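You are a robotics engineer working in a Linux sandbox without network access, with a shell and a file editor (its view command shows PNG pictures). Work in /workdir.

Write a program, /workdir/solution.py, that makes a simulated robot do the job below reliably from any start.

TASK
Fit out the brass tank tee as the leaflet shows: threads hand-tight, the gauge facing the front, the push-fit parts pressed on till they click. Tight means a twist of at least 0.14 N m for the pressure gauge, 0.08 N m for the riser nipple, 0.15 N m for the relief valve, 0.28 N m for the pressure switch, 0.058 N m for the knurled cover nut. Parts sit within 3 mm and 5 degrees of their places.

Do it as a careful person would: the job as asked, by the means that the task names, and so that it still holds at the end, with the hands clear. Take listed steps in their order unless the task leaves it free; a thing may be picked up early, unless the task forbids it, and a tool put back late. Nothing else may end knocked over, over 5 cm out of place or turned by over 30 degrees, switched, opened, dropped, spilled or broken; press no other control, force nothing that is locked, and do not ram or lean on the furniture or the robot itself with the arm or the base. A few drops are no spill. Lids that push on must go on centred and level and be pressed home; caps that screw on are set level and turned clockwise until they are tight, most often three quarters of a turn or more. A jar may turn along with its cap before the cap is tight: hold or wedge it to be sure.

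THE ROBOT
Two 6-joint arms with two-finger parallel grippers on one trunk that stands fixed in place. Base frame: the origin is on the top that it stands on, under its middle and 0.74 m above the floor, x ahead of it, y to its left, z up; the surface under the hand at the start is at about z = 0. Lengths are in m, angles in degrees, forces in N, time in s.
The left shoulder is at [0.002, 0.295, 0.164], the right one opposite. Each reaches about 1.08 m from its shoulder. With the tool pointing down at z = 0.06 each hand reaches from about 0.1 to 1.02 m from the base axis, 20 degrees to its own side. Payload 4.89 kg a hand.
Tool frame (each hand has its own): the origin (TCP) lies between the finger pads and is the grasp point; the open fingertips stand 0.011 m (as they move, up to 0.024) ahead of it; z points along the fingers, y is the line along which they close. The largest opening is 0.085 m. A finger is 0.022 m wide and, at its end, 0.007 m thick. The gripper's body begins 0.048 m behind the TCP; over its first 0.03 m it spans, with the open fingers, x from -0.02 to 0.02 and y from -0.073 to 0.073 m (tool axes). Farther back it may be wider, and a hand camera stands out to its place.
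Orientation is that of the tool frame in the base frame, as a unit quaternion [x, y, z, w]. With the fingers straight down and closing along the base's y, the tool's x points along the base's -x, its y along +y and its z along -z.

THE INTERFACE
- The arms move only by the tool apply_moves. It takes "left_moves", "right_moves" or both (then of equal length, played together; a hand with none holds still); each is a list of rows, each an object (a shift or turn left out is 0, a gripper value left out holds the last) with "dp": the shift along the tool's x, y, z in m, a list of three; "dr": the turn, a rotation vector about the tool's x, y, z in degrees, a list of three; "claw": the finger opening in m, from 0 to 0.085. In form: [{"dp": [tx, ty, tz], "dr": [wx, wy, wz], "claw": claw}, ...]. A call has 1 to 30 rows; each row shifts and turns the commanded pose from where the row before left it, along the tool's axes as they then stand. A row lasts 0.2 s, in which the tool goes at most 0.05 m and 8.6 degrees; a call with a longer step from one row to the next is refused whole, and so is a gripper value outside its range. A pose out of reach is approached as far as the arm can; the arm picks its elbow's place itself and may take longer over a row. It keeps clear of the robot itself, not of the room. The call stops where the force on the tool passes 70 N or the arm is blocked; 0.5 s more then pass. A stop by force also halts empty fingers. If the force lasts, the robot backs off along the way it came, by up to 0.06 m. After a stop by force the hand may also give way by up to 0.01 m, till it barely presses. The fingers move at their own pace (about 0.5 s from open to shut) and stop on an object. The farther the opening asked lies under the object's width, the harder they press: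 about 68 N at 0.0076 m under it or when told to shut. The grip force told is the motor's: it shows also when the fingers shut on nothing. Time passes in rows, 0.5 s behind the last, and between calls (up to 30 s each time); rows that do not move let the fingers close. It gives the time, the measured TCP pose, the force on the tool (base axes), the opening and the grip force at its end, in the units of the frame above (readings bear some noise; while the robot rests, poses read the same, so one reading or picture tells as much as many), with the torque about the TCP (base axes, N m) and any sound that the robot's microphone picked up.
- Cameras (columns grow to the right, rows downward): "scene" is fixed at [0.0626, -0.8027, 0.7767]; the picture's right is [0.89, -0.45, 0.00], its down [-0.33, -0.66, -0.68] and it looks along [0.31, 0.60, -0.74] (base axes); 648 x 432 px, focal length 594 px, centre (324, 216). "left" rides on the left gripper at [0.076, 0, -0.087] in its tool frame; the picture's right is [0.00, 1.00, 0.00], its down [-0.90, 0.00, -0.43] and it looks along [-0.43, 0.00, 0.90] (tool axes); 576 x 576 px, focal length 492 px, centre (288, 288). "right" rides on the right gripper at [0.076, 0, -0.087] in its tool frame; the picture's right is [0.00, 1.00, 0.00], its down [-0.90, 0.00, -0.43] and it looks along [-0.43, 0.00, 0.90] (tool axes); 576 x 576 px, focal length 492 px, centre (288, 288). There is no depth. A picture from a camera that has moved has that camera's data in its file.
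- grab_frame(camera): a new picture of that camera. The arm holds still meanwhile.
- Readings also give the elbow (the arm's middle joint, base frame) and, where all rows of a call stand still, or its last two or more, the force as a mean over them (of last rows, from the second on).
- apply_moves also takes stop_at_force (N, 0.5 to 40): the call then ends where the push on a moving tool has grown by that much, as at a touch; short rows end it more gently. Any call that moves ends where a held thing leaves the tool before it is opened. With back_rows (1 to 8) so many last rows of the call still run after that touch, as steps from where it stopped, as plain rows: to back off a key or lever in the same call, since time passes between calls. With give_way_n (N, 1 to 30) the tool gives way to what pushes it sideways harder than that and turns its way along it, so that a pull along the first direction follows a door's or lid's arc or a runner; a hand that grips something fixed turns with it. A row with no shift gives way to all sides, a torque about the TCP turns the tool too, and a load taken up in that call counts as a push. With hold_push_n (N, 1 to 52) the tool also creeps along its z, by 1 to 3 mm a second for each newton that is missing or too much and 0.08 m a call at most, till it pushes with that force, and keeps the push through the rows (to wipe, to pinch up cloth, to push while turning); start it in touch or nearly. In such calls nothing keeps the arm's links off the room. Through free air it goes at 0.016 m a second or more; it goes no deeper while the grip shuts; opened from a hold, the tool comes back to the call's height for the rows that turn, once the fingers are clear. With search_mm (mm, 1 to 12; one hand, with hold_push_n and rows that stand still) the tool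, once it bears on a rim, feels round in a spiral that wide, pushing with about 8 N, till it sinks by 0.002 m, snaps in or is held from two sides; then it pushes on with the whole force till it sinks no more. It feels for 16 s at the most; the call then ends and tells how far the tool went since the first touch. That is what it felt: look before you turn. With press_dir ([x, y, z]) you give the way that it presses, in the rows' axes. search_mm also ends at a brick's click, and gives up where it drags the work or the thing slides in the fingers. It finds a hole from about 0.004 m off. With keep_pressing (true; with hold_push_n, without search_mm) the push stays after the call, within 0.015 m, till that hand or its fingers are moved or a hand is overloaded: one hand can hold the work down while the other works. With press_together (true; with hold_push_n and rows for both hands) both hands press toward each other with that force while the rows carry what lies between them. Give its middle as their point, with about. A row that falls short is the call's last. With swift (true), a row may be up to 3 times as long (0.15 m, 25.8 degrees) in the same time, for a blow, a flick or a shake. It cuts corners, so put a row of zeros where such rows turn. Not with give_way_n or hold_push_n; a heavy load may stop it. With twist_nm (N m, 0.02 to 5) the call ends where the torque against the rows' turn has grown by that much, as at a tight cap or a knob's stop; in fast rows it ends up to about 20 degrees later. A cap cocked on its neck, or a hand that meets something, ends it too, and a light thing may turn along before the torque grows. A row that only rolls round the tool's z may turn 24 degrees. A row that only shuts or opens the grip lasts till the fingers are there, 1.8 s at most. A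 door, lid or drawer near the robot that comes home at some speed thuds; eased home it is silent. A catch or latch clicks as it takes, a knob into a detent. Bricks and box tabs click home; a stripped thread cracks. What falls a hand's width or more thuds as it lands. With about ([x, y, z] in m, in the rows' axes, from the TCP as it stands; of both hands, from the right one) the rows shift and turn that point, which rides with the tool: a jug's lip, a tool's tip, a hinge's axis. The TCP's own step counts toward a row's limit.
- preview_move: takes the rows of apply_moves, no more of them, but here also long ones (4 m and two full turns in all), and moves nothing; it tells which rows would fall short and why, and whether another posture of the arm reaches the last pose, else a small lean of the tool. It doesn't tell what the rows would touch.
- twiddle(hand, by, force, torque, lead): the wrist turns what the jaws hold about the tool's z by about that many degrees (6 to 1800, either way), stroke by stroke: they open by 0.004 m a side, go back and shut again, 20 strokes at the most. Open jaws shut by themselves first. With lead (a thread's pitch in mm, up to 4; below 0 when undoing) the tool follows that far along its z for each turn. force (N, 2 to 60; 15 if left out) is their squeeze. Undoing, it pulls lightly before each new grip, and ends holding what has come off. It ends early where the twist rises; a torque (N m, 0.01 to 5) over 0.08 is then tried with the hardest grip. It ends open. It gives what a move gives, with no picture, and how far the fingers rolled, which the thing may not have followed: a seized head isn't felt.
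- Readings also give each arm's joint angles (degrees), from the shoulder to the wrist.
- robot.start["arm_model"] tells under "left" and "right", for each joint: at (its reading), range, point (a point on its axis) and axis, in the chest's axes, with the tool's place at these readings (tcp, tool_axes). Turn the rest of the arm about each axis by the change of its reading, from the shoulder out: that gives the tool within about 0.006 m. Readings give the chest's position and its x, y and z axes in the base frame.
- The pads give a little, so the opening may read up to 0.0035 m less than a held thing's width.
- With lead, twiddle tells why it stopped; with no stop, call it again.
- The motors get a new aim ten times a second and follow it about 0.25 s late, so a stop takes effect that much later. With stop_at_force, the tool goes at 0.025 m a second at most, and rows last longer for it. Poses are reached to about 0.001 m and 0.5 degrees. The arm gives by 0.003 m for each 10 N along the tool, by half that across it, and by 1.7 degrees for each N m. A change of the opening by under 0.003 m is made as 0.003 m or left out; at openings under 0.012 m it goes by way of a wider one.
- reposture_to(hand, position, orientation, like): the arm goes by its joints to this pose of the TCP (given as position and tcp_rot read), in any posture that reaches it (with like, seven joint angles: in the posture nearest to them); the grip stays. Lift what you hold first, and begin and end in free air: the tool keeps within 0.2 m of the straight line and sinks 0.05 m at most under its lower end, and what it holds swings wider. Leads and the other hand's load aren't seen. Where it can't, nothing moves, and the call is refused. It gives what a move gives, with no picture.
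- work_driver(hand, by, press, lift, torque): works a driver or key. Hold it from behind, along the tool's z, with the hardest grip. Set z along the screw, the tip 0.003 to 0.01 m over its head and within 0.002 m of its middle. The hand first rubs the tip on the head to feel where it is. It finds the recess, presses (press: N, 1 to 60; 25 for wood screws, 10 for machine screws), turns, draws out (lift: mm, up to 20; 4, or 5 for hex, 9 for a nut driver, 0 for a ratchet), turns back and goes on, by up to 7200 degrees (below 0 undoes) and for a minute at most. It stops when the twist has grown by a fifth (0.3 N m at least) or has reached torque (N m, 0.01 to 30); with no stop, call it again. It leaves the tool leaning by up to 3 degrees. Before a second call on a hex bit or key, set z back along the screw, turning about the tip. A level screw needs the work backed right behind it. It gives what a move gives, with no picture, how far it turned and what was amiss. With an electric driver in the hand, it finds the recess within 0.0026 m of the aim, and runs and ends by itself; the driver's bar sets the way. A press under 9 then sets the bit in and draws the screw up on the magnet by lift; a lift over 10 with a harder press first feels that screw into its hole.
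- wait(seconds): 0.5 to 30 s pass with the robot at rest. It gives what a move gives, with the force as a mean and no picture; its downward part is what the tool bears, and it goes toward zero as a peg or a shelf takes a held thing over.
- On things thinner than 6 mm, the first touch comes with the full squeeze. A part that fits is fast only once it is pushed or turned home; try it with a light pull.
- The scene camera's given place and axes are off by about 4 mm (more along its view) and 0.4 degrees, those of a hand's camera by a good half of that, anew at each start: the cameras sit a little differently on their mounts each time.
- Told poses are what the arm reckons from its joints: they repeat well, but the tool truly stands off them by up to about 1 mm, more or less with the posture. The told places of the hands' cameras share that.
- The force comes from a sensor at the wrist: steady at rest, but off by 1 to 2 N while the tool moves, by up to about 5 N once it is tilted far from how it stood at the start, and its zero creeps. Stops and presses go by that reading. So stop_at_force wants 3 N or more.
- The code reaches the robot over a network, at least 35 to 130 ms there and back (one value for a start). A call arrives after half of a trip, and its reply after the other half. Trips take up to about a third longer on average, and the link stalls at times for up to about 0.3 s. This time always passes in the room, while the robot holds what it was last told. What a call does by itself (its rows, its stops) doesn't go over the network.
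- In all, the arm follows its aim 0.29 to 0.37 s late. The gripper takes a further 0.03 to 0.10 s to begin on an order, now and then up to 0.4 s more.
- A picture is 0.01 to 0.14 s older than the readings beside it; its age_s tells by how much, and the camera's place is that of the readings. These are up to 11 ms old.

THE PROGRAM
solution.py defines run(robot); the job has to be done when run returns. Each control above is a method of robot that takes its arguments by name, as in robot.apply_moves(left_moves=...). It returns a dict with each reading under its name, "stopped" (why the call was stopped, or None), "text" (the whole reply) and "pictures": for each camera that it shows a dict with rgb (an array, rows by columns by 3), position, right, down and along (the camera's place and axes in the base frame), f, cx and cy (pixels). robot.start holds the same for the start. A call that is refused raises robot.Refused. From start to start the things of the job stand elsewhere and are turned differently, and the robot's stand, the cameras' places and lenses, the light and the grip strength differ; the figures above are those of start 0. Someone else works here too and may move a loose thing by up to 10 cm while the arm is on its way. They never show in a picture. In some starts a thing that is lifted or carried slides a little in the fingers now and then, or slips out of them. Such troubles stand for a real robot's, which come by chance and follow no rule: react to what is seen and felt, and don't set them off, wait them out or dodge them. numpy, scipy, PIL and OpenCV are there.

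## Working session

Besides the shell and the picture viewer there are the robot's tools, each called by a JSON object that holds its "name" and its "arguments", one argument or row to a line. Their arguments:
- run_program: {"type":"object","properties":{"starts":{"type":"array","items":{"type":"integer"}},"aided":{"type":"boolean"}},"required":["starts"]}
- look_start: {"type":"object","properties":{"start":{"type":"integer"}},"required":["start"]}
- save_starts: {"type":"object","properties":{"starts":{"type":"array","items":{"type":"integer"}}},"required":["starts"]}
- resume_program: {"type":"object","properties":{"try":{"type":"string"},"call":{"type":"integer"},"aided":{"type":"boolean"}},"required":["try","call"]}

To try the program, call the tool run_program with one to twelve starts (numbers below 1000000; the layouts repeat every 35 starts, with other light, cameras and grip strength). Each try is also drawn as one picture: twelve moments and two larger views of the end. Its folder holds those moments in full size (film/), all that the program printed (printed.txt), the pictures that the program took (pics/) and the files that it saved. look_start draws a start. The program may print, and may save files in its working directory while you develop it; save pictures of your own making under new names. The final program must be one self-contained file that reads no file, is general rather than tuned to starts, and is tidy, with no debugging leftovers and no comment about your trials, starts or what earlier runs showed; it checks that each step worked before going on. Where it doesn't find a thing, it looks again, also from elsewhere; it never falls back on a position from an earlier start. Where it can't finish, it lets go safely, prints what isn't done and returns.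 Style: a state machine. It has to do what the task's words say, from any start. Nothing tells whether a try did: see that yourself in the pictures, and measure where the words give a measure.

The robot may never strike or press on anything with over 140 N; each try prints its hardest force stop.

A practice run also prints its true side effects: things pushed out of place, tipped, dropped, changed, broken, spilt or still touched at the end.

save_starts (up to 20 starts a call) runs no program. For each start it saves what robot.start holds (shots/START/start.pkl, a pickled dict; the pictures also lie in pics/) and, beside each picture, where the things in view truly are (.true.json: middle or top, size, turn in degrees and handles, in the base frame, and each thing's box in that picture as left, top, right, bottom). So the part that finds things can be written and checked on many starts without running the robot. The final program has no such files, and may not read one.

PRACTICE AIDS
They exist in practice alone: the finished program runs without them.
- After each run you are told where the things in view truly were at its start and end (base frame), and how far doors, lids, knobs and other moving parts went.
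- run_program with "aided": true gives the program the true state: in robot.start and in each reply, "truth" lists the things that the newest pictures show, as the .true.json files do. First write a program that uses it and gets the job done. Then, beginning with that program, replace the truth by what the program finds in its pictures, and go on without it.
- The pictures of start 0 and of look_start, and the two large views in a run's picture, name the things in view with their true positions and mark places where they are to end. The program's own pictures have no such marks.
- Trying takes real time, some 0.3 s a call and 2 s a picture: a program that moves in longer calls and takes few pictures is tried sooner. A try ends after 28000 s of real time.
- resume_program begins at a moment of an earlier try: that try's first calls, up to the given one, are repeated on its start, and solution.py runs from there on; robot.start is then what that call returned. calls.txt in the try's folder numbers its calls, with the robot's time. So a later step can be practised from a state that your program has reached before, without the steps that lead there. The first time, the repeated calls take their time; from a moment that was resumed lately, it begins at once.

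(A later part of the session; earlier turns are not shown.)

```bash
cd /workdir; ./mk.sh dev/spy.py dev/short.py; wc -l src/*.py; cat src/a_geom.py src/b_parts.py src/c_arm.py
```

```text
  230 src/a_geom.py
  116 src/b_parts.py
   98 src/c_arm.py
  265 src/d_motion.py
  269 src/e_vision.py
  147 src/f_plan.py
  169 src/g_find.py
  335 src/h_job.py
 1629 total
from collections import Counter
from contextlib import suppress
from dataclasses import dataclass
from functools import cache, cached_property
from itertools import chain, islice, product

import cv2
import numpy as np
from scipy.spatial import ConvexHull
from scipy.spatial.transform import Rotation


# ---------------------------------------------------------------- poses and solids

X, Y, Z = np.eye(3)
DOWN = np.diag([-1.0, 1.0, -1.0, 1.0])
CUBE = np.array(list(product((-1, 1), repeat=3)))
NEIGHBOURS = np.array(list(product((0, -1, 1), repeat=3)))
BEARINGS = np.array([(np.sqrt(1 - z * z) * np.cos(2.4 * k), np.sqrt(1 - z * z) * np.sin(2.4 * k), z) for k, z in enumerate(np.linspace(-1, 1, 200))])
RING = np.array([(np.cos(a), np.sin(a), end) for a in np.radians(range(0, 360, 15)) for end in (-1, 1)])


class Setback(Exception):
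    """A step did not work; the state machine decides what to try next."""


def shift(x=0.0, y=0.0, z=0.0):
    pose = np.eye(4)
    pose[:3, 3] = x, y, z
    return pose


def turn(axis, degrees):
    pose = np.eye(4)
    pose[:3, :3] = cv2.Rodrigues(np.radians(degrees) * np.asarray(axis, float))[0]
    return pose


def inverse(pose):
    return np.linalg.inv(pose)


def apply(pose, points):
    return np.asarray(points) @ pose[:3, :3].T + pose[:3, 3]


def unit(vectors):
    return vectors / np.maximum(np.linalg.norm(vectors, axis=-1, keepdims=True), 1e-12)


def rotation_vector(pose):
    return Rotation.from_matrix(pose[:3, :3]).as_rotvec(degrees=True)


def nudge(step):
    """A shift by step[:3] and a turn by step[3:] degrees."""
    return shift(*step[:3]) @ turn(step[3:], 1)


def deviation(pose, other):
    """The step that takes one pose to the other, in the axes of the first."""
    way = inverse(pose) @ other
    return np.r_[way[:3, 3], rotation_vector(way)]


def heading(pose):
    """Turn of a pose about the vertical, in degrees."""
    return np.degrees(np.arctan2(-pose[0, 1], pose[1, 1]))


def wrap(degrees, period=360.0):
    return (degrees + period / 2) % period - period / 2


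def between(start, end, stride, sweep):
    """Poses along the straight way from start (left out) to end."""
    way, spin = end[:3, 3] - start[:3, 3], rotation_vector(inverse(start) @ end)
    count = max(1, int(np.ceil(max(np.linalg.norm(way) / stride, np.linalg.norm(spin) / sweep))))
    return np.array([shift(*way * k) @ start @ turn(spin, k) for k in np.arange(1, count + 1) / count])


@dataclass(frozen=True)
class Solid:
    """A box, or a cylinder about its own z. Only sharp solids give edges to fit."""
    colour: str
    round: bool
    pose: np.ndarray
    half: np.ndarray
    sharp: bool = True


def block(colour, xs, ys, zs, sharp=True):
    """A box from its spans in mm; a single number is a centred length."""
    spans = np.array([s if isinstance(s, tuple) else (-s / 2, s / 2) for s in (xs, ys, zs)]) / 1000
    return Solid(colour, False, shift(*spans.mean(1)), np.ptp(spans, axis=1) / 2, sharp)


def drum(colour, width, span, axis='z', at=(0, 0, 0), sharp=True):
    """A cylinder from its diameter and its span along an axis, in mm."""
    lying = {'x': turn(Y, 90), 'y': turn(X, -90), 'z': np.eye(4)}[axis]
    pose = shift(*np.divide(at, 1000)) @ lying @ shift(z=sum(span) / 2000)
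    return Solid(colour, True, pose, np.array([width, width, span[1] - span[0]]) / 2000, sharp)


class Shape:
    """Solids in one frame, with distance and line-of-sight queries.

    It is looked for by its colour. A sided shape is a round body with something at its side.
    """

    def __init__(self, solids, colour=None, sided=False):
        self.solids = list(solids)
        self.colour, self.sided = colour or self.solids[0].colour, sided
        self.inward = np.array([inverse(s.pose) for s in self.solids])
        self.half = np.array([s.half for s in self.solids])
        self.round = np.array([s.round for s in self.solids])
        self.plain = self.round.all() and np.allclose(self.inward[:, :2, 2:], 0)

    def placed(self, pose):
        return [Solid(s.colour, s.round, pose @ s.pose, s.half, s.sharp) for s in self.solids]

    def local(self, points):
        return points @ self.inward[:, :3, :3].transpose(0, 2, 1) + self.inward[:, None, :3, 3]

    def distances(self, points):
        """Signed distance from every solid (rows) to every point (columns)."""
        local = np.abs(self.local(points))
        local[self.round, :, :2] = np.linalg.norm(local[self.round, :, :2], axis=2, keepdims=True) * [1, 0]
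        beyond = local - self.half[:, None]
        return np.linalg.norm(np.maximum(beyond, 0), axis=2) + np.minimum(beyond.max(2), 0)

    def hits(self, eye, rays, shrink=0.0):
        """Where each ray enters each solid, in ray lengths; inf where it misses."""
        start = self.local(eye[None])
        way = rays @ self.inward[:, :3, :3].transpose(0, 2, 1) + 1e-12
        half = np.maximum(self.half - shrink, 1e-6)[:, None]
        enter, leave = (-np.sign(way) * half - start) / way, (np.sign(way) * half - start) / way
        start, way, radius = start[self.round, :, :2], way[self.round, :, :2], half[self.round, :, 0]
        a, b, c = (way ** 2).sum(2), (start * way).sum(2), (start ** 2).sum(2) - radius ** 2
        square = b * b - a * c
        root = np.where(square > 0, np.sqrt(np.abs(square)), -1.0)
        enter[self.round, :, 0], leave[self.round, :, 0] = (-b - root) / a, (-b + root) / a
        enter, leave = enter.max(2), leave.min(2)
        return np.where((enter < leave) & (leave > 0), enter, np.inf)

    def in_sight(self, eye, points, shrink=0.0004):
        return self.hits(eye, points - eye, shrink).min(0) > 1

    def outline(self, eye, spacing):
        """Points and directions along the edges and silhouettes that are in sight from eye."""
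        points, ways = [], []
        for solid, seen_from in zip(self.solids, self.local(eye[None])[:, 0]):
            if not solid.sharp:
                continue
            half = solid.half
            if solid.round:
                angle = np.linspace(0, 2 * np.pi, max(12, int(2 * np.pi * half[0] / spacing)), endpoint=False)
                rim = np.c_[np.cos(angle), np.sin(angle), 0 * angle]
                pieces = [(rim * half + end * half * Z, np.cross(Z, rim)) for end in (-1, 1)]
                spread = np.arccos(min(1.0, half[0] / max(np.hypot(*seen_from[:2]), 1e-9)))
                flanks = np.arctan2(seen_from[1], seen_from[0]) + np.array([-spread, spread])
                lines = [(np.cos(a) * X + np.sin(a) * Y, 2) for a in flanks]
            else:
                pieces = []
                lines = [(np.roll([0, a, b], k), k) for k in range(3) for a, b in product((-1, 1), repeat=2)]
            for middle, k in lines:
                count = int(2 * half[k] / spacing)
                spots = (2 * np.arange(count)[:, None] + 1 - count) / max(count, 1) * np.eye(3)[k]
                pieces.append(((middle + spots) * half, np.tile(np.eye(3)[k], (count, 1))))
            points += [apply(solid.pose, p) for p, _ in pieces]
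            ways += [w @ solid.pose[:3, :3].T for _, w in pieces]
        points, ways = np.concatenate(points), np.concatenate(ways)
        seen = self.in_sight(eye, points)
        return points[seen], ways[seen]

    @cache
    def skin(self, spacing):
        """Points all over the outer surface, with their normals and the index of their solid."""
        points, normals, owners = [], [], []
        for index, solid in enumerate(self.solids):
            ticks = [np.linspace(-1, 1, 2 * max(1, round(2 * h / spacing)) + 1)[1::2] for h in solid.half]
            for k, end in product(range(3), (-1.0, 1.0)):
                face = np.array(list(product(*ticks[:k], [end], *ticks[k + 1:])))
                normal = np.tile(end * np.eye(3)[k], (len(face), 1))
                if solid.round and k < 2:
                    normal = unit(face * [1, 1, 0])
                    face = normal + face * Z
                keep = (np.hypot(*face[:, :2].T) < 1.001) | (not solid.round)
                points.append(apply(solid.pose, face[keep] * solid.half))
                normals.append(normal[keep] @ solid.pose[:3, :3].T)
                owners += [index] * keep.sum()
        points, normals = np.concatenate(points), np.concatenate(normals)
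        outer = self.distances(points + 0.0002 * normals).min(0) > 0
        return points[outer], normals[outer], np.array(owners)[outer]

    @cached_property
    def middle(self):
        return self.skin(self.size / 20)[0].mean(0)

    @cached_property
    def size(self):
        return np.linalg.norm(np.ptp(self.corners, axis=0))

    @cached_property
    def corners(self):
        return np.concatenate([apply(s.pose, s.half * (RING if s.round else CUBE)) for s in self.solids])

    @cached_property
    def rests(self):
        """The poses in which it can stand or lie on a flat top at the origin, upright first."""
        planes = ConvexHull(self.corners).equations
        heights = -planes @ np.r_[self.middle, 1]
        feet = self.middle + heights[:, None] * planes[:, :3]
        steady = (feet @ planes[:, :3].T + planes[:, 3]).max(1) < 0.0002
        rests = [np.eye(4)]
        for plane in planes[steady][np.argsort(heights[steady])]:
            up = -plane[:3]
            if all(abs(up[2] - rest[2, 2]) > 0.2 if self.plain else up @ rest[2, :3] < 0.9 for rest in rests):
                tip = turn(Y, -np.degrees(np.arccos(np.clip(up[2], -1, 1)))) @ turn(Z, -np.degrees(np.arctan2(up[1], up[0])))
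                rests.append(shift(z=-plane[3]) @ tip)
        return rests

    @cached_property
    def looks(self):
        """For each colour: points of the surface, their normals, and how fully they show from each of the BEARINGS."""
        points, normals, owners = self.skin(self.size / 12)
        colours = np.array([solid.colour for solid in self.solids])[owners]
        eyes = self.middle + 4 * self.size * BEARINGS
        shown = np.maximum(BEARINGS @ normals.T, 0) * [self.in_sight(eye, points) for eye in eyes]
        return {str(c): (points[colours == c], normals[colours == c], shown[:, colours == c]) for c in np.unique(colours)}


# ---------------------------------------------------------------- what the kit looks like (mm)

def lathe(axis, at, start, *sections):
    """Drums end to end from start; each section is (colour, diameter, where it ends)."""
    starts = [start] + [end for _, _, end in sections]
    return [drum(colour, width, (begin, end), axis, at) for begin, (colour, width, end) in zip(starts, sections)]


def screws(top, *places):
    return [drum('grey', 7.3, (top - 1, top + 0.5), at=(x, y, 0)) for x, y in places]


def port(y, bore, boss):
    return lathe('z', (0, y, 0), 55, ('brass', boss, 79.7), ('dark', bore, 79.8))


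def clamp(y):
    return [drum('grey', 38.6, (y - 9.7, y + 9.7), 'y', (0, 0, 47.3)), block('grey', 64.5, (y - 9.7, y + 9.7), (46, 53.2))]


SHAPES = {
    'tee': Shape([
        block('wood', 90, 382, (0, 15.3)), *screws(15.3, *product((-30, 30), (-175.8, 175.8))),
        drum('brass', 32.6, (-170, 170), 'y', (0, 0, 49.8)), *clamp(82.9), *clamp(-85.9),
        drum('brass', 44, (160, 180), 'y', (0, 0, 49), sharp=False), drum('brass', 38, (-180, -160), 'y', (0, 0, 49), sharp=False),
        *port(125, 15.8, 23.6), *port(40, 15.8, 23.6), *port(-45, 23.4, 31.2), drum('brass', 29, (55, 77), at=(0, -125, 0), sharp=False),
        *lathe('z', (0, -125, 0), 77, ('copper', 22, 107), ('shade', 19.5, 107.1))], 'brass'),
    'left rack': Shape([block('wood', 250, 70, (0, 37.5)), *screws(37.5, (-116, 26), (116, -26))]),
    'right rack': Shape([block('wood', 220, 90, (0, 37.5)), *screws(37.5, (-101, 36), (101, -36))]),
    'leaflet': Shape([
        *Shape([block('grey', (0, 1), 421, (0, 316))]).placed(shift(-0.0955) @ turn(Y, 29)),
        block('grey', (-20, 96), 400, (0, 130), sharp=False)]),
    'gauge': Shape([
        *lathe('x', (0, 0, 48.9), -16.1, ('dial', 49.5, -16), ('dark', 55, -9.2), ('grey', 53.7, 7.2), ('grey', 49.3, 11.5)),
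        drum('brass', 15, (9, 23), sharp=False), drum('brass', 13, (0, 9))], 'grey'),
    'nipple': Shape(lathe('z', (0, 0, 0), 0, ('brass', 13.2, 101.3), ('shade', 8.1, 101.4))),
    'relief': Shape([
        drum('brass', 21, (0, 9)), drum('brass', 29, (9, 22.4), sharp=False),
        *lathe('z', (0, 0, 0), 22.4, ('brass', 26.6, 52.7), ('brass', 26.3, 73.6), ('red', 22.4, 75.5)),
        *lathe('x', (0, 0, 36.8), -21.4, ('shade', 16.5, -21.3), ('brass', 22.7, 0))], sided=True),
    'switch': Shape([
        block('grey', 56.5, 84, (17.3, 23.6)), block('dark', 44.5, 74.8, (23.6, 40.6)), block('grey', 29.6, 50, (40.6, 49.2)),
        drum('grey', 20, (0, 17.3)), *lathe('z', (0, 0, 0), 49.2, ('dark', 15.4, 69), ('grey', 16.8, 71), ('grey', 4.9, 87.5))]),
    'cover': Shape([block('drab', 56, 86, (0, 52)), drum('shade', 7, (51.6, 52.1)), block('drab', 48, 78, (-0.1, 0.4))]),
    'nut': Shape(lathe('z', (0, 0, 0), 0, ('brass', 15.5, 13.6), ('brass', 11.7, 16))),
    'valve': Shape([
        *lathe('z', (0, 0, 0), -0.1, ('shade', 24.5, 0), ('grey', 30.9, 5), ('brass', 34.8, 27.2), ('brass', 34.8, 54.8), ('brass', 34.8, 77),
               ('blue', 30.9, 82), ('shade', 24.5, 82.1)),
        drum('brass', 12, (-29.4, 0), 'x', (0, 0, 41)), block('red', (-33.5, -29.4), 45.5, (35.5, 46.5))], 'brass', sided=True),
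    'pipe': Shape(lathe('z', (0, 0, 0), 0, ('blue', 21.9, 109.5), ('shade', 16.9, 109.6))),
    'cap': Shape(lathe('z', (0, 0, 0), 0, ('grey', 31.2, 4.5), ('brass', 34.6, 26.7), ('brass', 30.7, 29.4), ('brass', 27.8, 30.8)), 'brass'),
}
# For each rack: the colour that gives it away, and where the feet of its parts stand in it.
RACKS = {
    'left rack': ('red', {'gauge': shift(-0.08, 0, 0.029), 'nipple': shift(0, 0, 0.006), 'relief': shift(0.08, 0, 0.029)}),
    'right rack': ('blue', {'switch': shift(-0.0502, 0, 0.02), 'pipe': shift(0.0645, 0, 0.006)}),
}
BENCH = np.array([(-0.35, -0.68), (0.49, 0.68)])  # its corners, from the tee


@dataclass(frozen=True)
class Handle:
    """A place where a part can be gripped."""
    height: float     # over its foot
    width: float      # between the pads
    jaws: tuple = ()  # headings of the tool that meet its flats; empty where it is round
    corner: tuple = ()  # for a grip from foot to top: where it lies in x and y

    def grip(self, yaw, lean, back=0.0):
        frame = shift(*self.corner, self.height) @ turn(Y, 90 * bool(self.corner)) if self.corner else shift(z=self.height)
        return frame @ grasp(0, yaw, lean, back)


@dataclass(frozen=True)
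class Step:
    """How one part is held and fitted. Its frame stands at its foot, turned as it is to end."""
    part: str
    title: str
    joint: str          # 'thread', 'push' or 'slip'
    base: str           # what it goes onto
    seat: tuple         # its foot when home, in the frame of the base
    repeat: int         # the turn after which it looks the same; 0 for any
    hold: float         # height of the TCP over its foot while it is fitted
    handles: tuple      # the first is the one it is fitted by
    twist: float = 0.0  # the torque to turn it to, well over the least that counts as tight
    pitch: float = 0.0  # how far its thread draws it down in a turn
    turns: int = 3      # from the start of its thread till it is tight

    @property
    def width(self):
        return self.handles[0].width

    @property
    def jaws(self):
        return self.handles[0].jaws


FLATS, EDGES, HEXAGON = (90, 270), (0, 180), tuple(range(0, 360, 60))
STEPS = [
    Step('gauge', 'pressure gauge', 'thread', 'tee', (0, 0.125, 0.072), 360, 0.061,
         (Handle(0.052, 0.0228, FLATS), Handle(0.049, 0.054, EDGES)), 0.32, 0.0014),
    Step('nipple', 'riser nipple', 'thread', 'tee', (0, 0.04, 0.072), 0, 0.088,
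         (Handle(0.075, 0.0133), Handle(0.03, 0.0133)), 0.17, 0.0014),
    Step('relief', 'relief valve', 'thread', 'tee', (0, -0.045, 0.072), 360, 0.079,
         (Handle(0.063, 0.0248, HEXAGON), Handle(0.063, 0.028, FLATS)), 0.33, 0.0018),
    Step('switch', 'pressure switch', 'thread', 'tee', (0, 0.04, 0.164), 180, 0.0515,
         (Handle(0.033, 0.046, FLATS), Handle(0.04, 0.046, FLATS), Handle(0.04, 0.075, EDGES), Handle(0.061, 0.0155)), 0.48, 0.0014),
    Step('cover', 'switch cover', 'slip', 'switch', (0, 0, 0.028), 180, 0.045, (Handle(0.03, 0.056, FLATS), Handle(0.05, 0.056, FLATS), Handle(0.06, 0.056, FLATS),
          *(Handle(0.026, 0.052, FLATS, corner) for corner in product((-0.018, 0.018), (-0.033, 0.033))))),
    Step('nut', 'knurled cover nut', 'thread', 'switch', (0, 0, 0.08), 0, 0.028, (Handle(0.008, 0.0153),), 0.12, 0.0009, 6),
    Step('valve', 'ball valve', 'push', 'tee', (0, -0.125, 0.083), 360, 0.076, (Handle(0.066, 0.034), Handle(0.017, 0.034))),
    Step('pipe', 'blue pipe', 'push', 'valve', (0, 0, 0.057), 0, 0.098, (Handle(0.085, 0.022), Handle(0.03, 0.022))),
    Step('cap', 'end cap', 'push', 'pipe', (0, 0, 0.085), 0, 0.027, (Handle(0.016, 0.034),)),
]


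# ---------------------------------------------------------------- the arms

CAMERA_MOUNT = np.array([[0, -0.9023, -0.4312, 0.076], [1, 0, 0, 0], [0, -0.4312, 0.9023, -0.087], [0, 0, 0, 1]])
JOINT_RANGE = np.array([[-165, -90, 8, -60, -75, -171], [165, 105, 159, 265, 75, 171]])


def fingertip(opening):
    """How far the fingertips stand ahead of the TCP."""
    return 0.024 - 0.013 * (opening / 0.085) ** 2.6


def gripper_balls(opening):
    """Balls (x, y, z, radius) that fill the gripper and its camera, in the tool frame."""
    tip, side = fingertip(opening), opening / 2
    finger = [(x, side + 0.0038, tip - z, 0.0042) for x in (-0.007, 0.007) for z in (0.004, 0.012)]
    finger += [(x, side + 0.006, tip - 0.001, 0.0012) for x in (-0.01, 0.01)]
    finger += [(x, side + 0.007, tip - z, 0.0075) for x in (-0.005, 0.005) for z in (0.021, 0.033)]
    finger += [(0, side + 0.012, tip - 0.046, 0.014), (0, side / 2 + 0.034, -0.046, 0.016), (0, side / 2 + 0.034, -0.07, 0.02)]
    body = [(0, 0, -0.074, 0.028), (0, 0, -0.1, 0.042), (0, 0, -0.135, 0.042), (0.05, 0, -0.12, 0.022), (0.082, 0, -0.103, 0.028)]
    return np.array(finger + [(x, -y, z, r) for x, y, z, r in finger] + body)


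class Arm:
    """Closed-form kinematics in the elbow-up posture.

    The joints are pan, shoulder, elbow, wrist pitch, sideways lean and roll, in degrees.
    """

    # Per link: radius and number of balls; column, shoulder, upper arm, elbow, forearm, three wrist links.
    LINKS = [(0.066, 4), (0.062, 4), (0.052, 8), (0.06, 4), (0.042, 10), (0.044, 5), (0.044, 4), (0.044, 5)]

    def __init__(self, model, chest):
        point, axis = np.array(model['point']), np.array(model['axis'])
        self.foot = point[0] + chest
        self.side = axis[0, 2]
        across = (point - point[0]) @ axis[1]
        flat = point - np.outer(across, axis[1])
        self.shoulder_offset, self.elbow_offset, self.wrist_offset = across[[1, 3, 5]]
        self.upper, self.fore = np.linalg.norm(flat[3] - flat[1]), np.linalg.norm(flat[4] - flat[3])
        self.wrist = abs((point[6] - point[5]) @ axis[5])
        self.tool = abs((model['tcp'] - point[5]) @ axis[6])
        self.radii = np.concatenate([[radius] * count for radius, count in self.LINKS])
        self.link = np.repeat(np.arange(len(self.LINKS)), [count for _, count in self.LINKS])

    def joints(self, reading):
        pan, shoulder, _, elbow, pitch, lean, roll = reading
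        return np.array([self.side * pan, shoulder, elbow, pitch, self.side * (90 - lean), self.side * roll])

    def reading(self, joints):
        pan, shoulder, elbow, pitch, lean, roll = joints
        return np.array([self.side * pan, shoulder, 0, elbow, pitch, 90 - self.side * lean, self.side * roll])

    def forward(self, joints):
        """Tool poses and the centres of the links' balls for rows of joints."""
        pan, shoulder, elbow, pitch, lean, roll = np.radians(np.atleast_2d(joints)).T[:, :, None]
        out, across = np.cos(pan) * X + np.sin(pan) * Y, np.cos(pan) * Y - np.sin(pan) * X

        def along(angle):
            return np.sin(angle) * out + np.cos(angle) * Z

        bend = self.foot + self.upper * along(shoulder)
        knuckle = bend + self.fore * along(shoulder + elbow)
        ahead = along(shoulder + elbow - pitch + np.pi / 2)
        z = np.cos(lean) * along(shoulder + elbow - pitch + np.pi) + np.sin(lean) * across
        x = -np.cos(roll) * ahead - np.sin(roll) * np.cross(z, ahead)
        outer, inner, hand = (across * d for d in (self.shoulder_offset, self.elbow_offset, self.wrist_offset))
        centre = knuckle + hand + self.wrist * ahead
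        poses = np.tile(np.eye(4), (len(x), 1, 1))
        poses[:, :3] = np.stack([x, np.cross(z, x), z, centre + self.tool * z], axis=2)
        foot = self.foot + 0 * out
        ends = [(foot - 0.12 * Z, foot + 0.045 * Z), (foot + 0.3 * outer, foot + 1.14 * outer),
                ((7 * foot + bend) / 8 + outer, bend + outer), (bend + 0.2 * outer, bend + 1.1 * outer), (bend + inner, knuckle + inner),
                (knuckle - 0.1 * hand, knuckle + hand), (knuckle + hand - 0.015 * ahead, centre + 0.01 * ahead),
                (centre - 0.02 * z, centre + 0.09 * z)]
        return poses, np.concatenate([np.linspace(a, b, n, axis=1) for (a, b), (_, n) in zip(ends, self.LINKS)], axis=1)

    def solve(self, poses):
        """Joints for each pose; NaN where it is out of reach."""
        poses = np.reshape(poses, (-1, 4, 4))
        x, z = poses[:, :3, 0], poses[:, :3, 2]
        centre = poses[:, :3, 3] - self.tool * z - self.foot
        with np.errstate(invalid='ignore'):
            pan = np.arctan2(centre[:, 1], centre[:, 0]) - np.arcsin(self.wrist_offset / np.hypot(*centre[:, :2].T))
            out, across = np.c_[np.cos(pan), np.sin(pan), 0 * pan], np.c_[-np.sin(pan), np.cos(pan), 0 * pan]
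            ahead = unit(np.cross(z, across))
            knuckle = centre - self.wrist * ahead
            reach, height = (knuckle * out).sum(1), knuckle[:, 2]
            elbow = np.arccos((reach ** 2 + height ** 2 - self.upper ** 2 - self.fore ** 2) / (2 * self.upper * self.fore))
        shoulder = np.arctan2(reach, height) - np.arctan2(self.fore * np.sin(elbow), self.upper + self.fore * np.cos(elbow))
        pitch = shoulder + elbow + np.arctan2(ahead[:, 2], (ahead * out).sum(1))
        lean = np.arcsin(np.clip((z * across).sum(1), -1, 1))
        roll = np.arctan2(-(x * np.cross(z, ahead)).sum(1), -(x * ahead).sum(1))
        joints = np.degrees(np.c_[pan, shoulder, elbow, pitch, lean, roll])
        joints[:, 0] = wrap(joints[:, 0])
        joints[~((joints >= JOINT_RANGE[0]) & (joints <= JOINT_RANGE[1])).all(1)] = np.nan
        return joints
```

```bash
cd /workdir; cat src/d_motion.py src/f_plan.py
```

```text
# ---------------------------------------------------------------- moving

# Kept clear at all times: the bench top, the walls, the shelf, the camera post and the arms' feet.
ROOM = [
    block('wood', 4000, 4000, (-100, 0)), block('wood', (750, 1500), 4000, 4000), block('wood', 4000, (780, 1500), 4000),
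    block('wood', (590, 1500), 4000, (545, 1500)), drum('dark', 110, (0, 90), at=(-10, 0, 0)), block('dark', (-100, 74), 56, (88, 110)),
    *Shape([drum('dark', 46, (0, 750))]).placed(shift(0.01, 0, 0.1) @ turn(Y, -14)),
    *(drum('dark', 152, (0, 45), at=(60, y, 0)) for y in (-420, 420))]
# Kept clear until the leaflet and the racks have been found.
UNSEEN = {'leaflet': block('grey', (370, 900), 1100, (0, 280)), 'left rack': block('wood', (200, 600), (0, 350), (0, 112)),
          'right rack': block('wood', (200, 600), (-600, -250), (0, 120))}
PARKING = np.array([(pan, lean, 85 - lean, 85, 0, 0) for pan in (35, 50, 20, 70, 5, 95, 125, -15) for lean in (-20, -40)], float)
ARMS_GAP, SHOULDER_GAP, LINK_GAP, TRAVEL_GAP, CLOSE_GAP = 0.028, 0.018, 0.008, 0.014, 0.0015


@dataclass(eq=False)
class Thing:
    """Something on the bench."""
    name: str
    shape: Shape
    pose: np.ndarray = None  # where it was last known to stand; kept clear till it is found elsewhere
    sure: bool = False       # whether it is known to be there still
    hold: np.ndarray = None  # its pose in the tool frame while it is held
    fell: np.ndarray = None  # where it left the fingers; it may then lie any way up
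    seen: object = None      # the picture in which it was found


class Hand:
    """One arm with its gripper and camera. It keeps track of the commanded pose."""

    def __init__(self, cell, name):
        self.cell, self.name = cell, name
        self.arm = Arm(cell.robot.start['arm_model'][name], np.array(cell.robot.start['chest position']))
        self.pose = self.measured
        self.load = None
        self.mount = np.eye(4)  # how its camera truly sits, against how it is told to
        self.clicked = False

    def reading(self, key):
        return self.cell.reply[f'{self.name}_{key}']

    @property
    def measured(self):
        pose = shift(*self.reading('position'))
        pose[:3, :3] = Rotation.from_quat(self.reading('tcp_rot')).as_matrix()
        return pose

    @property
    def joints(self):
        return self.arm.joints(self.reading('joint angles'))

    @property
    def opening(self):
        return min(self.reading('grip_width'), 0.085)

    @property
    def other(self):
        return next(hand for hand in self.cell.hands if hand is not self)

    def balls(self, joints, opening=None, hold=None):
        """Centres and radii of the balls of links, gripper and load, in this order."""
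        tool = gripper_balls(self.opening if opening is None else opening)
        if hold is not None:
            shape, pose = hold
            points = apply(pose, shape.skin(0.012)[0])
            tool = np.r_[tool, np.c_[points, np.full(len(points), 0.003)]]
        poses, links = self.arm.forward(joints)
        carried = tool[:, :3] @ poses[:, :3, :3].transpose(0, 2, 1) + poses[:, None, :3, 3]
        return np.concatenate([links, carried], axis=1), np.r_[self.arm.radii, tool[:, 3]]

    def room(self, joints, gap, opening=None, hold=None, without=(), alone=False):
        """Spare clearance beyond the shoulder at each row of joints. With alone, the other arm is taken to make way."""
        joints = np.atleast_2d(joints)
        spare = np.full(len(joints), -1.0)
        valid = ~np.isnan(joints).any(1)
        if not valid.any():
            return spare
        centres, radii = self.balls(joints[valid], opening, hold)
        link = np.r_[self.arm.link, np.full(len(radii) - len(self.arm.link), 8)]
        padded = radii + np.where(link < 8, LINK_GAP, gap)
        moving, outer, inner = link > 0, link >= 5, link <= 2
        things = self.cell.obstacles(*without).distances(centres[:, link > 1].reshape(-1, 3)).min(0)
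        gaps = [things.reshape(len(centres), -1) - padded[link > 1]]
        others, other_radii = self.other.balls(self.other.joints)
        count = (self.other.arm.link == 0).sum() if alone else len(other_radii)
        pairs = [(moving, radii + ARMS_GAP, others[:, :count], other_radii[:count]), (outer, padded + 0.012, centres[:, inner], radii[inner]),
                 (link == 8, padded + 0.01, centres[:, link == 4], radii[link == 4])]
        for mine, my_radii, theirs, their_radii in pairs:
            apart = np.linalg.norm(centres[:, mine, None] - theirs[:, None], axis=3)
            gaps.append((apart - their_radii).min(2) - my_radii[mine])
        spare[valid] = np.concatenate(gaps, axis=1).min(1)
        return spare

    def can_pan(self, joints):
        """Whether the shoulder housing clears everything on the way round to these joints."""
        links = self.arm.forward(np.linspace(self.joints, joints, 30))[1][:, self.arm.link == 1]
        spare = self.cell.obstacles().distances(links.reshape(-1, 3)).min(0).reshape(30, -1).min(1)
        return spare.min() >= min(Arm.LINKS[1][0] + SHOULDER_GAP, spare[0] - 0.001)

    def send(self, rows, **options):
        reply = self.cell.call('apply_moves', **{f'{self.name}_moves': rows}, **options)
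        self.clicked |= 'heard: snap' in reply['text']
        if self.load and ('left the tool' in (reply['stopped'] or '') or self.opening < 0.004):
            thing, self.load, self.pose = self.load, None, self.measured
            thing.sure, thing.hold, thing.fell = False, None, self.pose[:3, 3]
            raise Setback(f'the {thing.name} slipped out of the fingers')
        return reply['stopped']

    def follow(self, poses, **options):
        """Run through poses, one a row. Returns why it was stopped, or None."""
        for first in range(0, len(poses), 28):
            rows = []
            for pose in poses[first:first + 28]:
                step = inverse(self.pose) @ pose
                rows.append({'dp': step[:3, 3].tolist(), 'dr': rotation_vector(step).tolist()})
                self.pose = pose
            stopped = self.send(rows + [{}] * (not options), **options)
            error = deviation(self.pose, self.measured)
            astray = np.linalg.norm(error[:3]) > 0.003 or np.linalg.norm(error[3:]) > 1.5
            if astray and 'out of reach' in self.cell.reply['text']:
                stopped = stopped or 'out of reach'
            if stopped or 'hold_push_n' in options:
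                self.pose = self.measured
            elif not options:
                self.pose = self.pose @ nudge(error * (1.0 if astray else 0.3))
            if stopped:
                return stopped
        return None

    def line(self, pose, stride=0.03, sweep=6.0, **options):
        return self.follow(between(self.pose, pose, stride, sweep), **options)

    def grip(self, opening):
        self.send([{'claw': float(np.clip(opening, 0, 0.085))}])

    def swing(self, *stations):
        """Rows of joints through the stations, spaced to suit the rows of a move."""
        path = []
        for start, end in zip(stations, stations[1:]):
            if np.abs(end - start).max() < 0.2:
                continue
            poses = self.arm.forward(np.linspace(start, end, 13))[0]
            stride = np.linalg.norm(np.diff(poses[:, :3, 3], axis=0), axis=1).max()
            sweep = Rotation.from_matrix(poses[:-1, :3, :3].transpose(0, 2, 1) @ poses[1:, :3, :3]).magnitude().max()
            count = int(12 * max(stride / 0.035, np.degrees(sweep) / 7.5)) + 1
            path.append(np.linspace(start, end, count + 1)[1:])
        return path

    def raised(self, joints, height):
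        pose = self.arm.forward(joints)[0][0]
        lifted = self.arm.solve(shift(z=max(0.0, height - pose[2, 3])) @ pose)[0]
        return joints if np.isnan(lifted).any() else lifted

    def route(self, goal, alone=False):
        """Legs of a free way to the goal joints: direct, over the top, or where detours grown from both ends meet."""
        ends, hold = np.array([self.joints, goal]), self.load and (self.load.shape, self.load.hold)
        at_ends = self.room(ends, TRAVEL_GAP, hold=hold, alone=alone) - 0.001
        if at_ends[1] < -0.03 or not self.can_pan(goal):
            return None

        def free(*stations):
            path = np.concatenate([stations[:1], *self.swing(*stations)])
            least = np.minimum(0, (at_ends + 0.0005 * np.abs(path[:, None] - ends).max(2)).min(1))
            return (self.room(path, TRAVEL_GAP, hold=hold, alone=alone) >= least).all() and all(map(self.can_pan, stations))

        trees, dice = [[[end]] for end in ends], self.cell.dice
        for height in (0.0, 0.2, 0.28, 0.36, 0.44):
            out, back = ([end, self.raised(end, height)] for end in ends)
            if free(*out, *back[::-1]):
                return self.swing(*out, *back[::-1])
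            for tree, branch in zip(trees, (out, back)):
                tree += [branch] * bool(free(*branch))
        for side in (0, 1) * 150:
            branch = trees[side][dice.integers(len(trees[side]))]
            step = dice.normal(size=6) * [20, 15, 18, 12, 8, 30]
            branch = [*branch, np.clip(branch[-1] + step + np.eye(6)[3] * step[1:3].sum(), *JOINT_RANGE)]
            if free(*branch[-2:]):
                trees[side].append(branch)
                meeting = min(trees[1 - side], key=lambda other: np.linalg.norm((other[-1] - branch[-1])[:3]))
                if free(branch[-1], meeting[-1]):
                    return self.swing(*(meeting + branch[::-1] if side else branch + meeting[::-1]))
        return None

    @property
    def parking(self):
        places = PARKING * [-self.arm.side, 1, 1, 1, 1, 1]
        return places[self.room(places, TRAVEL_GAP) > 0]

    def unfold(self):
        """Bring an arm that stands in another posture into the elbow-up one."""
        for joints in self.parking:
            if np.abs(self.arm.solve(self.measured)[0] - self.joints).max() < 5:
                return
            pose = self.arm.forward(joints)[0][0]
            with suppress(Setback):
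                self.cell.call('reposture_to', hand=self.name, position=pose[:3, 3].tolist(), like=self.arm.reading(joints).tolist(),
                               orientation=Rotation.from_matrix(pose[:3, :3]).as_quat().tolist())
                self.pose = self.measured

    def park(self, worth=lambda joints: 0):
        for goal in sorted(self.parking, key=worth, reverse=True):
            legs = self.route(goal)
            if legs is not None:
                return self.run(legs)

    def make_way(self, spots, radii):
        """Park this arm clear of the balls that the other one needs."""
        def spare(joints):
            centres, own = self.balls(joints)
            moving = slice((self.arm.link == 0).sum(), None)
            return min((np.linalg.norm(centres[0, moving, None] - spots, axis=2) - radii - own[moving, None]).min(), 0.1)

        if spare(self.joints) < 0.05:
            self.park(spare)

    def run(self, legs):
        for leg in legs:
            poses = self.arm.forward(leg)[0]
            stopped = self.follow(np.r_[between(self.pose, poses[0], 0.045, 8.0), poses[1:]])
            if not stopped and np.linalg.norm(self.pose[:3, 3] - poses[-1, :3, 3]) > 0.003:
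                stopped = self.line(poses[-1])
            if stopped:
                raise Setback(f'the {self.name} arm did not get there: {stopped}')

    def travel(self, pose, then=(), sight=np.empty((0, 3))):
        """Go to a pose through free air, once the other arm is clear of it, of the poses in then and of a line of sight."""
        joints = self.arm.solve(np.array([pose, *then]))
        if np.isnan(joints[0]).any():
            raise Setback(f'out of reach of the {self.name} arm')
        legs = self.route(joints[0], alone=True)
        if legs is not None:
            centres, radii = self.balls(np.concatenate([joints[~np.isnan(joints[:, 0])], *(leg[::2] for leg in legs)]))
            self.other.make_way(np.r_[centres.reshape(-1, 3), sight], np.r_[np.tile(radii, len(centres)), np.zeros(len(sight))])
            legs = self.route(joints[0])
        if legs is None:
            raise Setback(f'no free way for the {self.name} arm')
        self.run(legs)


class Cell:
    """The robot, its latest readings and what is known of the bench."""

    def __init__(self, robot):
        self.robot, self.reply = robot, robot.start
        self.dice = np.random.default_rng(0)
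        self.things = {name: Thing(name, shape) for name, shape in SHAPES.items()}
        self.hands = [Hand(self, 'left'), Hand(self, 'right')]

    def call(self, tool, **arguments):
        try:
            self.reply = {**self.reply, **getattr(self.robot, tool)(**arguments)}
        except self.robot.Refused as refusal:
            raise Setback(f'{tool} was refused: {refusal}') from None
        return self.reply

    def scenery(self, *without):
        """All that is known to stand on the bench."""
        known = [t for t in self.things.values() if t.pose is not None and t.hold is None and t not in without]
        return Shape(ROOM + [solid for thing in known for solid in thing.shape.placed(thing.pose)])

    def obstacles(self, *without):
        unseen = [solid for name, solid in UNSEEN.items() if self.things[name].pose is None]
        return Shape(self.scenery(*without).solids + unseen)


# ---------------------------------------------------------------- choosing grips and places

APPROACH = 0.085
LAST_BIT = shift(z=0.003)  # a part that is set down may settle by this much, where the fingertips meet the bench first


@dataclass
class Plan:
    """Which hand takes a part how, and where to: its seat if final, else a free spot. With no width, shut fingers shove it."""
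    hand: Hand
    grip: np.ndarray
    width: float
    goal: np.ndarray
    final: bool


def grasp(height, yaw, lean=0.0, back=0.0):
    """A tool pose in a part's frame: aimed at its axis at a height, leaning about the closing line."""
    return shift(z=height) @ turn(Z, yaw) @ turn(Y, lean) @ DOWN @ shift(z=-back)


def opened(width):
    return width and min(0.085, width + 0.018)


def enfolds(shape, handle, grip):
    """Whether the open fingers pass round a part, and meet nothing over or under the handle as they shut."""
    apart = np.array([abs(solid.pose[2, 3] - handle.height) > np.abs(solid.pose[2, :3]) @ solid.half > 0.0005 for solid in shape.solids])
    wide, shut = (shape.distances(apply(tool, balls[:, :3])) - balls[:, 3]
                  for tool, balls in ((grip, gripper_balls(opened(handle.width))), (shift(z=-0.004) @ grip, gripper_balls(handle.width + 0.004))))
    return wide.min() > 0.001 and (shut[apart] > 0).all()


def clear_approach(hand, pose, width, thing):
    """Whether the open hand can come along its fingers to pose, shut to a width there and leave upward."""
    poses = np.array([pose, pose @ shift(z=-0.03), shift(z=0.05) @ pose, pose @ shift(z=-APPROACH), shift(z=APPROACH) @ pose])
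    joints = hand.arm.solve(poses)
    if np.isnan(joints).any() or np.ptp(joints, axis=0).max() > 60:
        return False
    return (all(hand.room(rows, CLOSE_GAP, opening, None, [thing], alone=True).min() >= 0
                for rows, opening in ((joints, opened(width)), (joints[0], width))) and hand.can_pan(joints[0]))


def strain(hand, poses):
    """How awkward poses are for an arm: folded, stretched, leaning, rolled near its limit, or close to the other's column."""
    joints = hand.arm.solve(poses).T
    crowding = np.maximum(0, 0.4 - np.linalg.norm(poses[:, :2, 3] - hand.other.arm.foot[:2], axis=1))
    return ((joints[2] - 105) / 35) ** 2 + (joints[5] / 140) ** 4 + (joints[4] / 40) ** 2 + 20 * crowding


def fitting_plans(cell, step, seat):
    """Grips from above that serve both to pick the upright part and to fit it, best first."""
    thing, handle, found = cell.things[step.part], step.handles[0], []
    for lean in range(-30, 31, 10) if thing.pose[2, 2] > 0.97 else ():
        yaws = np.array(step.jaws or np.arange(0, 360, 15) - heading(thing.pose))
        back = step.hold - handle.height + 0.008 * abs(np.sin(np.radians(lean)))
        grips = np.array([grasp(handle.height, yaw, lean, back) for yaw in yaws])
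        for hand in cell.hands if lean == 0 or enfolds(thing.shape, handle, grips[0]) else ():
            spare = hand.room(hand.arm.solve(shift(z=0.012) @ thing.pose @ grips), 0, opened(step.width), None, [thing], alone=True)
            for spin in range(0, 360, step.repeat or 45):
                goal = seat @ turn(Z, spin)
                costs = strain(hand, thing.pose @ grips) + 2 * strain(hand, goal @ grips) + abs(lean) / 3 - 200 * np.minimum(spare, 0.012)
                costs += 5 * (step.joint == 'thread') * (hand.arm.solve(goal @ grips)[:, 5] > 140)
                found += [(costs[k], Plan(hand, grips[k], step.width, goal, True), yaws[k]) for k in np.flatnonzero((spare > 0) & (costs < 99))]
    for _, plan, yaw in sorted(found, key=lambda option: option[0]):
        over = shift(z=0.012) @ plan.goal
        if all(clear_approach(plan.hand, pose, step.width, thing) for pose in (thing.pose @ plan.grip, over @ plan.grip, over @ grasp(step.hold, yaw))):
            yield plan


def free_spots(cell, thing):
    """Bare places on the bench that an arm reaches with ease, the roomiest and nearest first."""
    spots = apply(cell.things['tee'].pose, list(product(np.arange(-0.2, 0.31, 0.05), np.arange(-0.55, 0.56, 0.05), [0.0])))
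    space = cell.obstacles(thing).distances(spots + 0.03 * Z)[1:].min(0)
    radius = np.min([np.linalg.norm(spots - hand.arm.foot * [1, 1, 0], axis=1) for hand in cell.hands], axis=0)
    worth = np.minimum(space, 0.14) - 0.1 * np.linalg.norm(spots - thing.pose[:3, 3], axis=1)
    return [spots[k] for k in np.argsort(-worth) if space[k] > 0.085 and 0.3 < radius[k] < 0.6]


def bench_grips(shape, step, rest, next_rest):
    """Grips that point down and clear both the bench and the part in two of its rests: (grip, width), best first."""
    up, found = np.array([rest[2], (LAST_BIT @ next_rest)[2]]), []
    x, y, z, _ = up[int(abs(up[0, 2]) > 0.9)]
    level = np.degrees(np.arctan2(y, x)) + np.array([0, 180]) if abs(z) < 0.9 else range(0, 360, 20)
    for rank, handle in enumerate(step.handles):
        balls = np.r_[gripper_balls(opened(handle.width)), gripper_balls(handle.width)]
        for yaw, lean in product(handle.jaws or level, range(-180, 180, 10)):
            slopes = up[:, :3] @ handle.grip(yaw, lean)[:3, 1:3]
            if slopes[:, 1].max() > -0.4 or np.abs(slopes[:, 0]).max() > 0.6:
                continue
            for back in np.arange(0.002, 0.027, 0.001):
                grip = handle.grip(yaw, lean, back)
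                over_bench = apply(grip, balls[:, :3]) @ up[:, :3].T + up[:, 3] - balls[:, 3:]
                if over_bench.min() > CLOSE_GAP + 0.0003 and enfolds(shape, handle, grip):
                    found.append((np.arccos(-slopes[:, 1].clip(-1)) ** 2 @ [2, 1] + 0.3 * rank + 20 * back, grip, handle.width))
                    break
    return [option[1:] for option in sorted(found, key=lambda option: option[0])]


def moving_plans(cell, step):
    """Grips that bring a part to a free spot: upright if that can be, else on the way to upright, else as it lies."""
    thing, spots = cell.things[step.part], free_spots(cell, cell.things[step.part])[:30]
    upright, *others = sorted(thing.shape.rests, key=lambda rest: -rest[2, 2])
    direct = bench_grips(thing.shape, step, thing.pose, upright)
    halfway = [rest for rest in others if not direct and bench_grips(thing.shape, step, rest, upright)]
    for rest in [upright, *halfway, shift(*-thing.pose[:2, 3]) @ thing.pose]:
        centred = shift(*-apply(rest, thing.shape.middle)[:2]) @ rest
        places = np.array([shift(*spot) @ turn(Z, spin) @ centred for spot in spots for spin in range(0, 360, 30)]).reshape(-1, 4, 4)
        # A part that is left lying has to be within reach of the grip that stands it up.
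        sequels = [] if rest is upright else [grip for grip, _ in bench_grips(thing.shape, step, rest, upright)[:2]]
        picks = [(rank / 8 + strain(hand, np.array([thing.pose @ grip]))[0], hand, grip, width)
                 for rank, (grip, width) in enumerate(bench_grips(thing.shape, step, thing.pose, rest)) for hand in cell.hands]
        for _, hand, grip, width in sorted((pick for pick in picks if pick[0] < 99), key=lambda pick: pick[0]):
            if not clear_approach(hand, thing.pose @ grip, width, thing):
                continue
            costs = strain(hand, places @ grip) + np.arange(len(places)) / 120 + cell.dice.random(len(places))
            for place in places[np.argsort(costs)[:min(60, np.isfinite(costs).sum())]]:
                onward = (clear_approach(either, place @ sequel, width, thing) for either, sequel in product(cell.hands, sequels))
                if clear_approach(hand, LAST_BIT @ place @ grip, width, thing) and (not sequels or any(onward)):
                    yield Plan(hand, grip, width, place, False)
                    break


def shoving_plans(cell, thing):
    """Strokes that slide a part out of a tight spot, to where it has more room and is easier to reach."""
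    others, skin = cell.obstacles(thing), apply(thing.pose, thing.shape.skin(thing.shape.size / 8)[0])
    middle, (bottom, top), found = skin.mean(0) * [1, 1, 0], np.percentile(skin[:, 2], (0, 100)), []
    tools = np.array([grasp(0.65 * bottom + 0.35 * top, yaw, lean, fingertip(0)) for yaw in range(0, 360, 15) for lean in range(-45, 46, 15)])
    swept = np.concatenate([gripper_balls(0) - [0, 0, back, 0] for back in (0, 0.02, 0.04)])
    centres = np.array([apply(tool, swept[:, :3]) for tool in tools])
    for way, length in product(RING[::2] * [1, 1, 0], (0.05, 0.1)):
        space = [others.distances(skin + 0.002 * Z + share * length * way)[1:].min() for share in np.linspace(0, 1, 6)]
        if min(space) < min(space[0] - 0.001, 0.005) or not on_bench(cell, middle[None] + (length + 0.05) * way)[0]:
            continue
        ahead = np.where(centres[..., 2] - swept[:, 3] < top, centres @ way + swept[:, 3], 0).max(1)
        stroke, starts = shift(*length * way), tools.copy()
        starts[:, :3, 3] += middle - np.outer(((middle - skin) @ way).max() + ahead + 0.003, way)
        ease = np.nanmin([30, *(strain(hand, (stroke @ shift(*middle) @ grasp(0.04, 0))[None])[0] for hand in cell.hands)])
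        for hand in cell.hands:
            costs = strain(hand, starts) + 2 * ease + 200 * (ahead - min(space[-1], 0.05)) - 5 * starts[:, 2, 2] ** 2
            clear = hand.room(hand.arm.solve(starts), CLOSE_GAP, 0, None, [thing], alone=True) >= 0
            found += [(costs[k], hand, starts[k], stroke) for k in np.flatnonzero(clear)]
    for _, hand, start, stroke in sorted(found, key=lambda option: option[0]):
        if all(clear_approach(hand, pose, 0, thing) for pose in (start, *between(start, stroke @ start, 0.025, 1))):
            yield Plan(hand, inverse(thing.pose) @ start, 0, stroke @ thing.pose, False)
```

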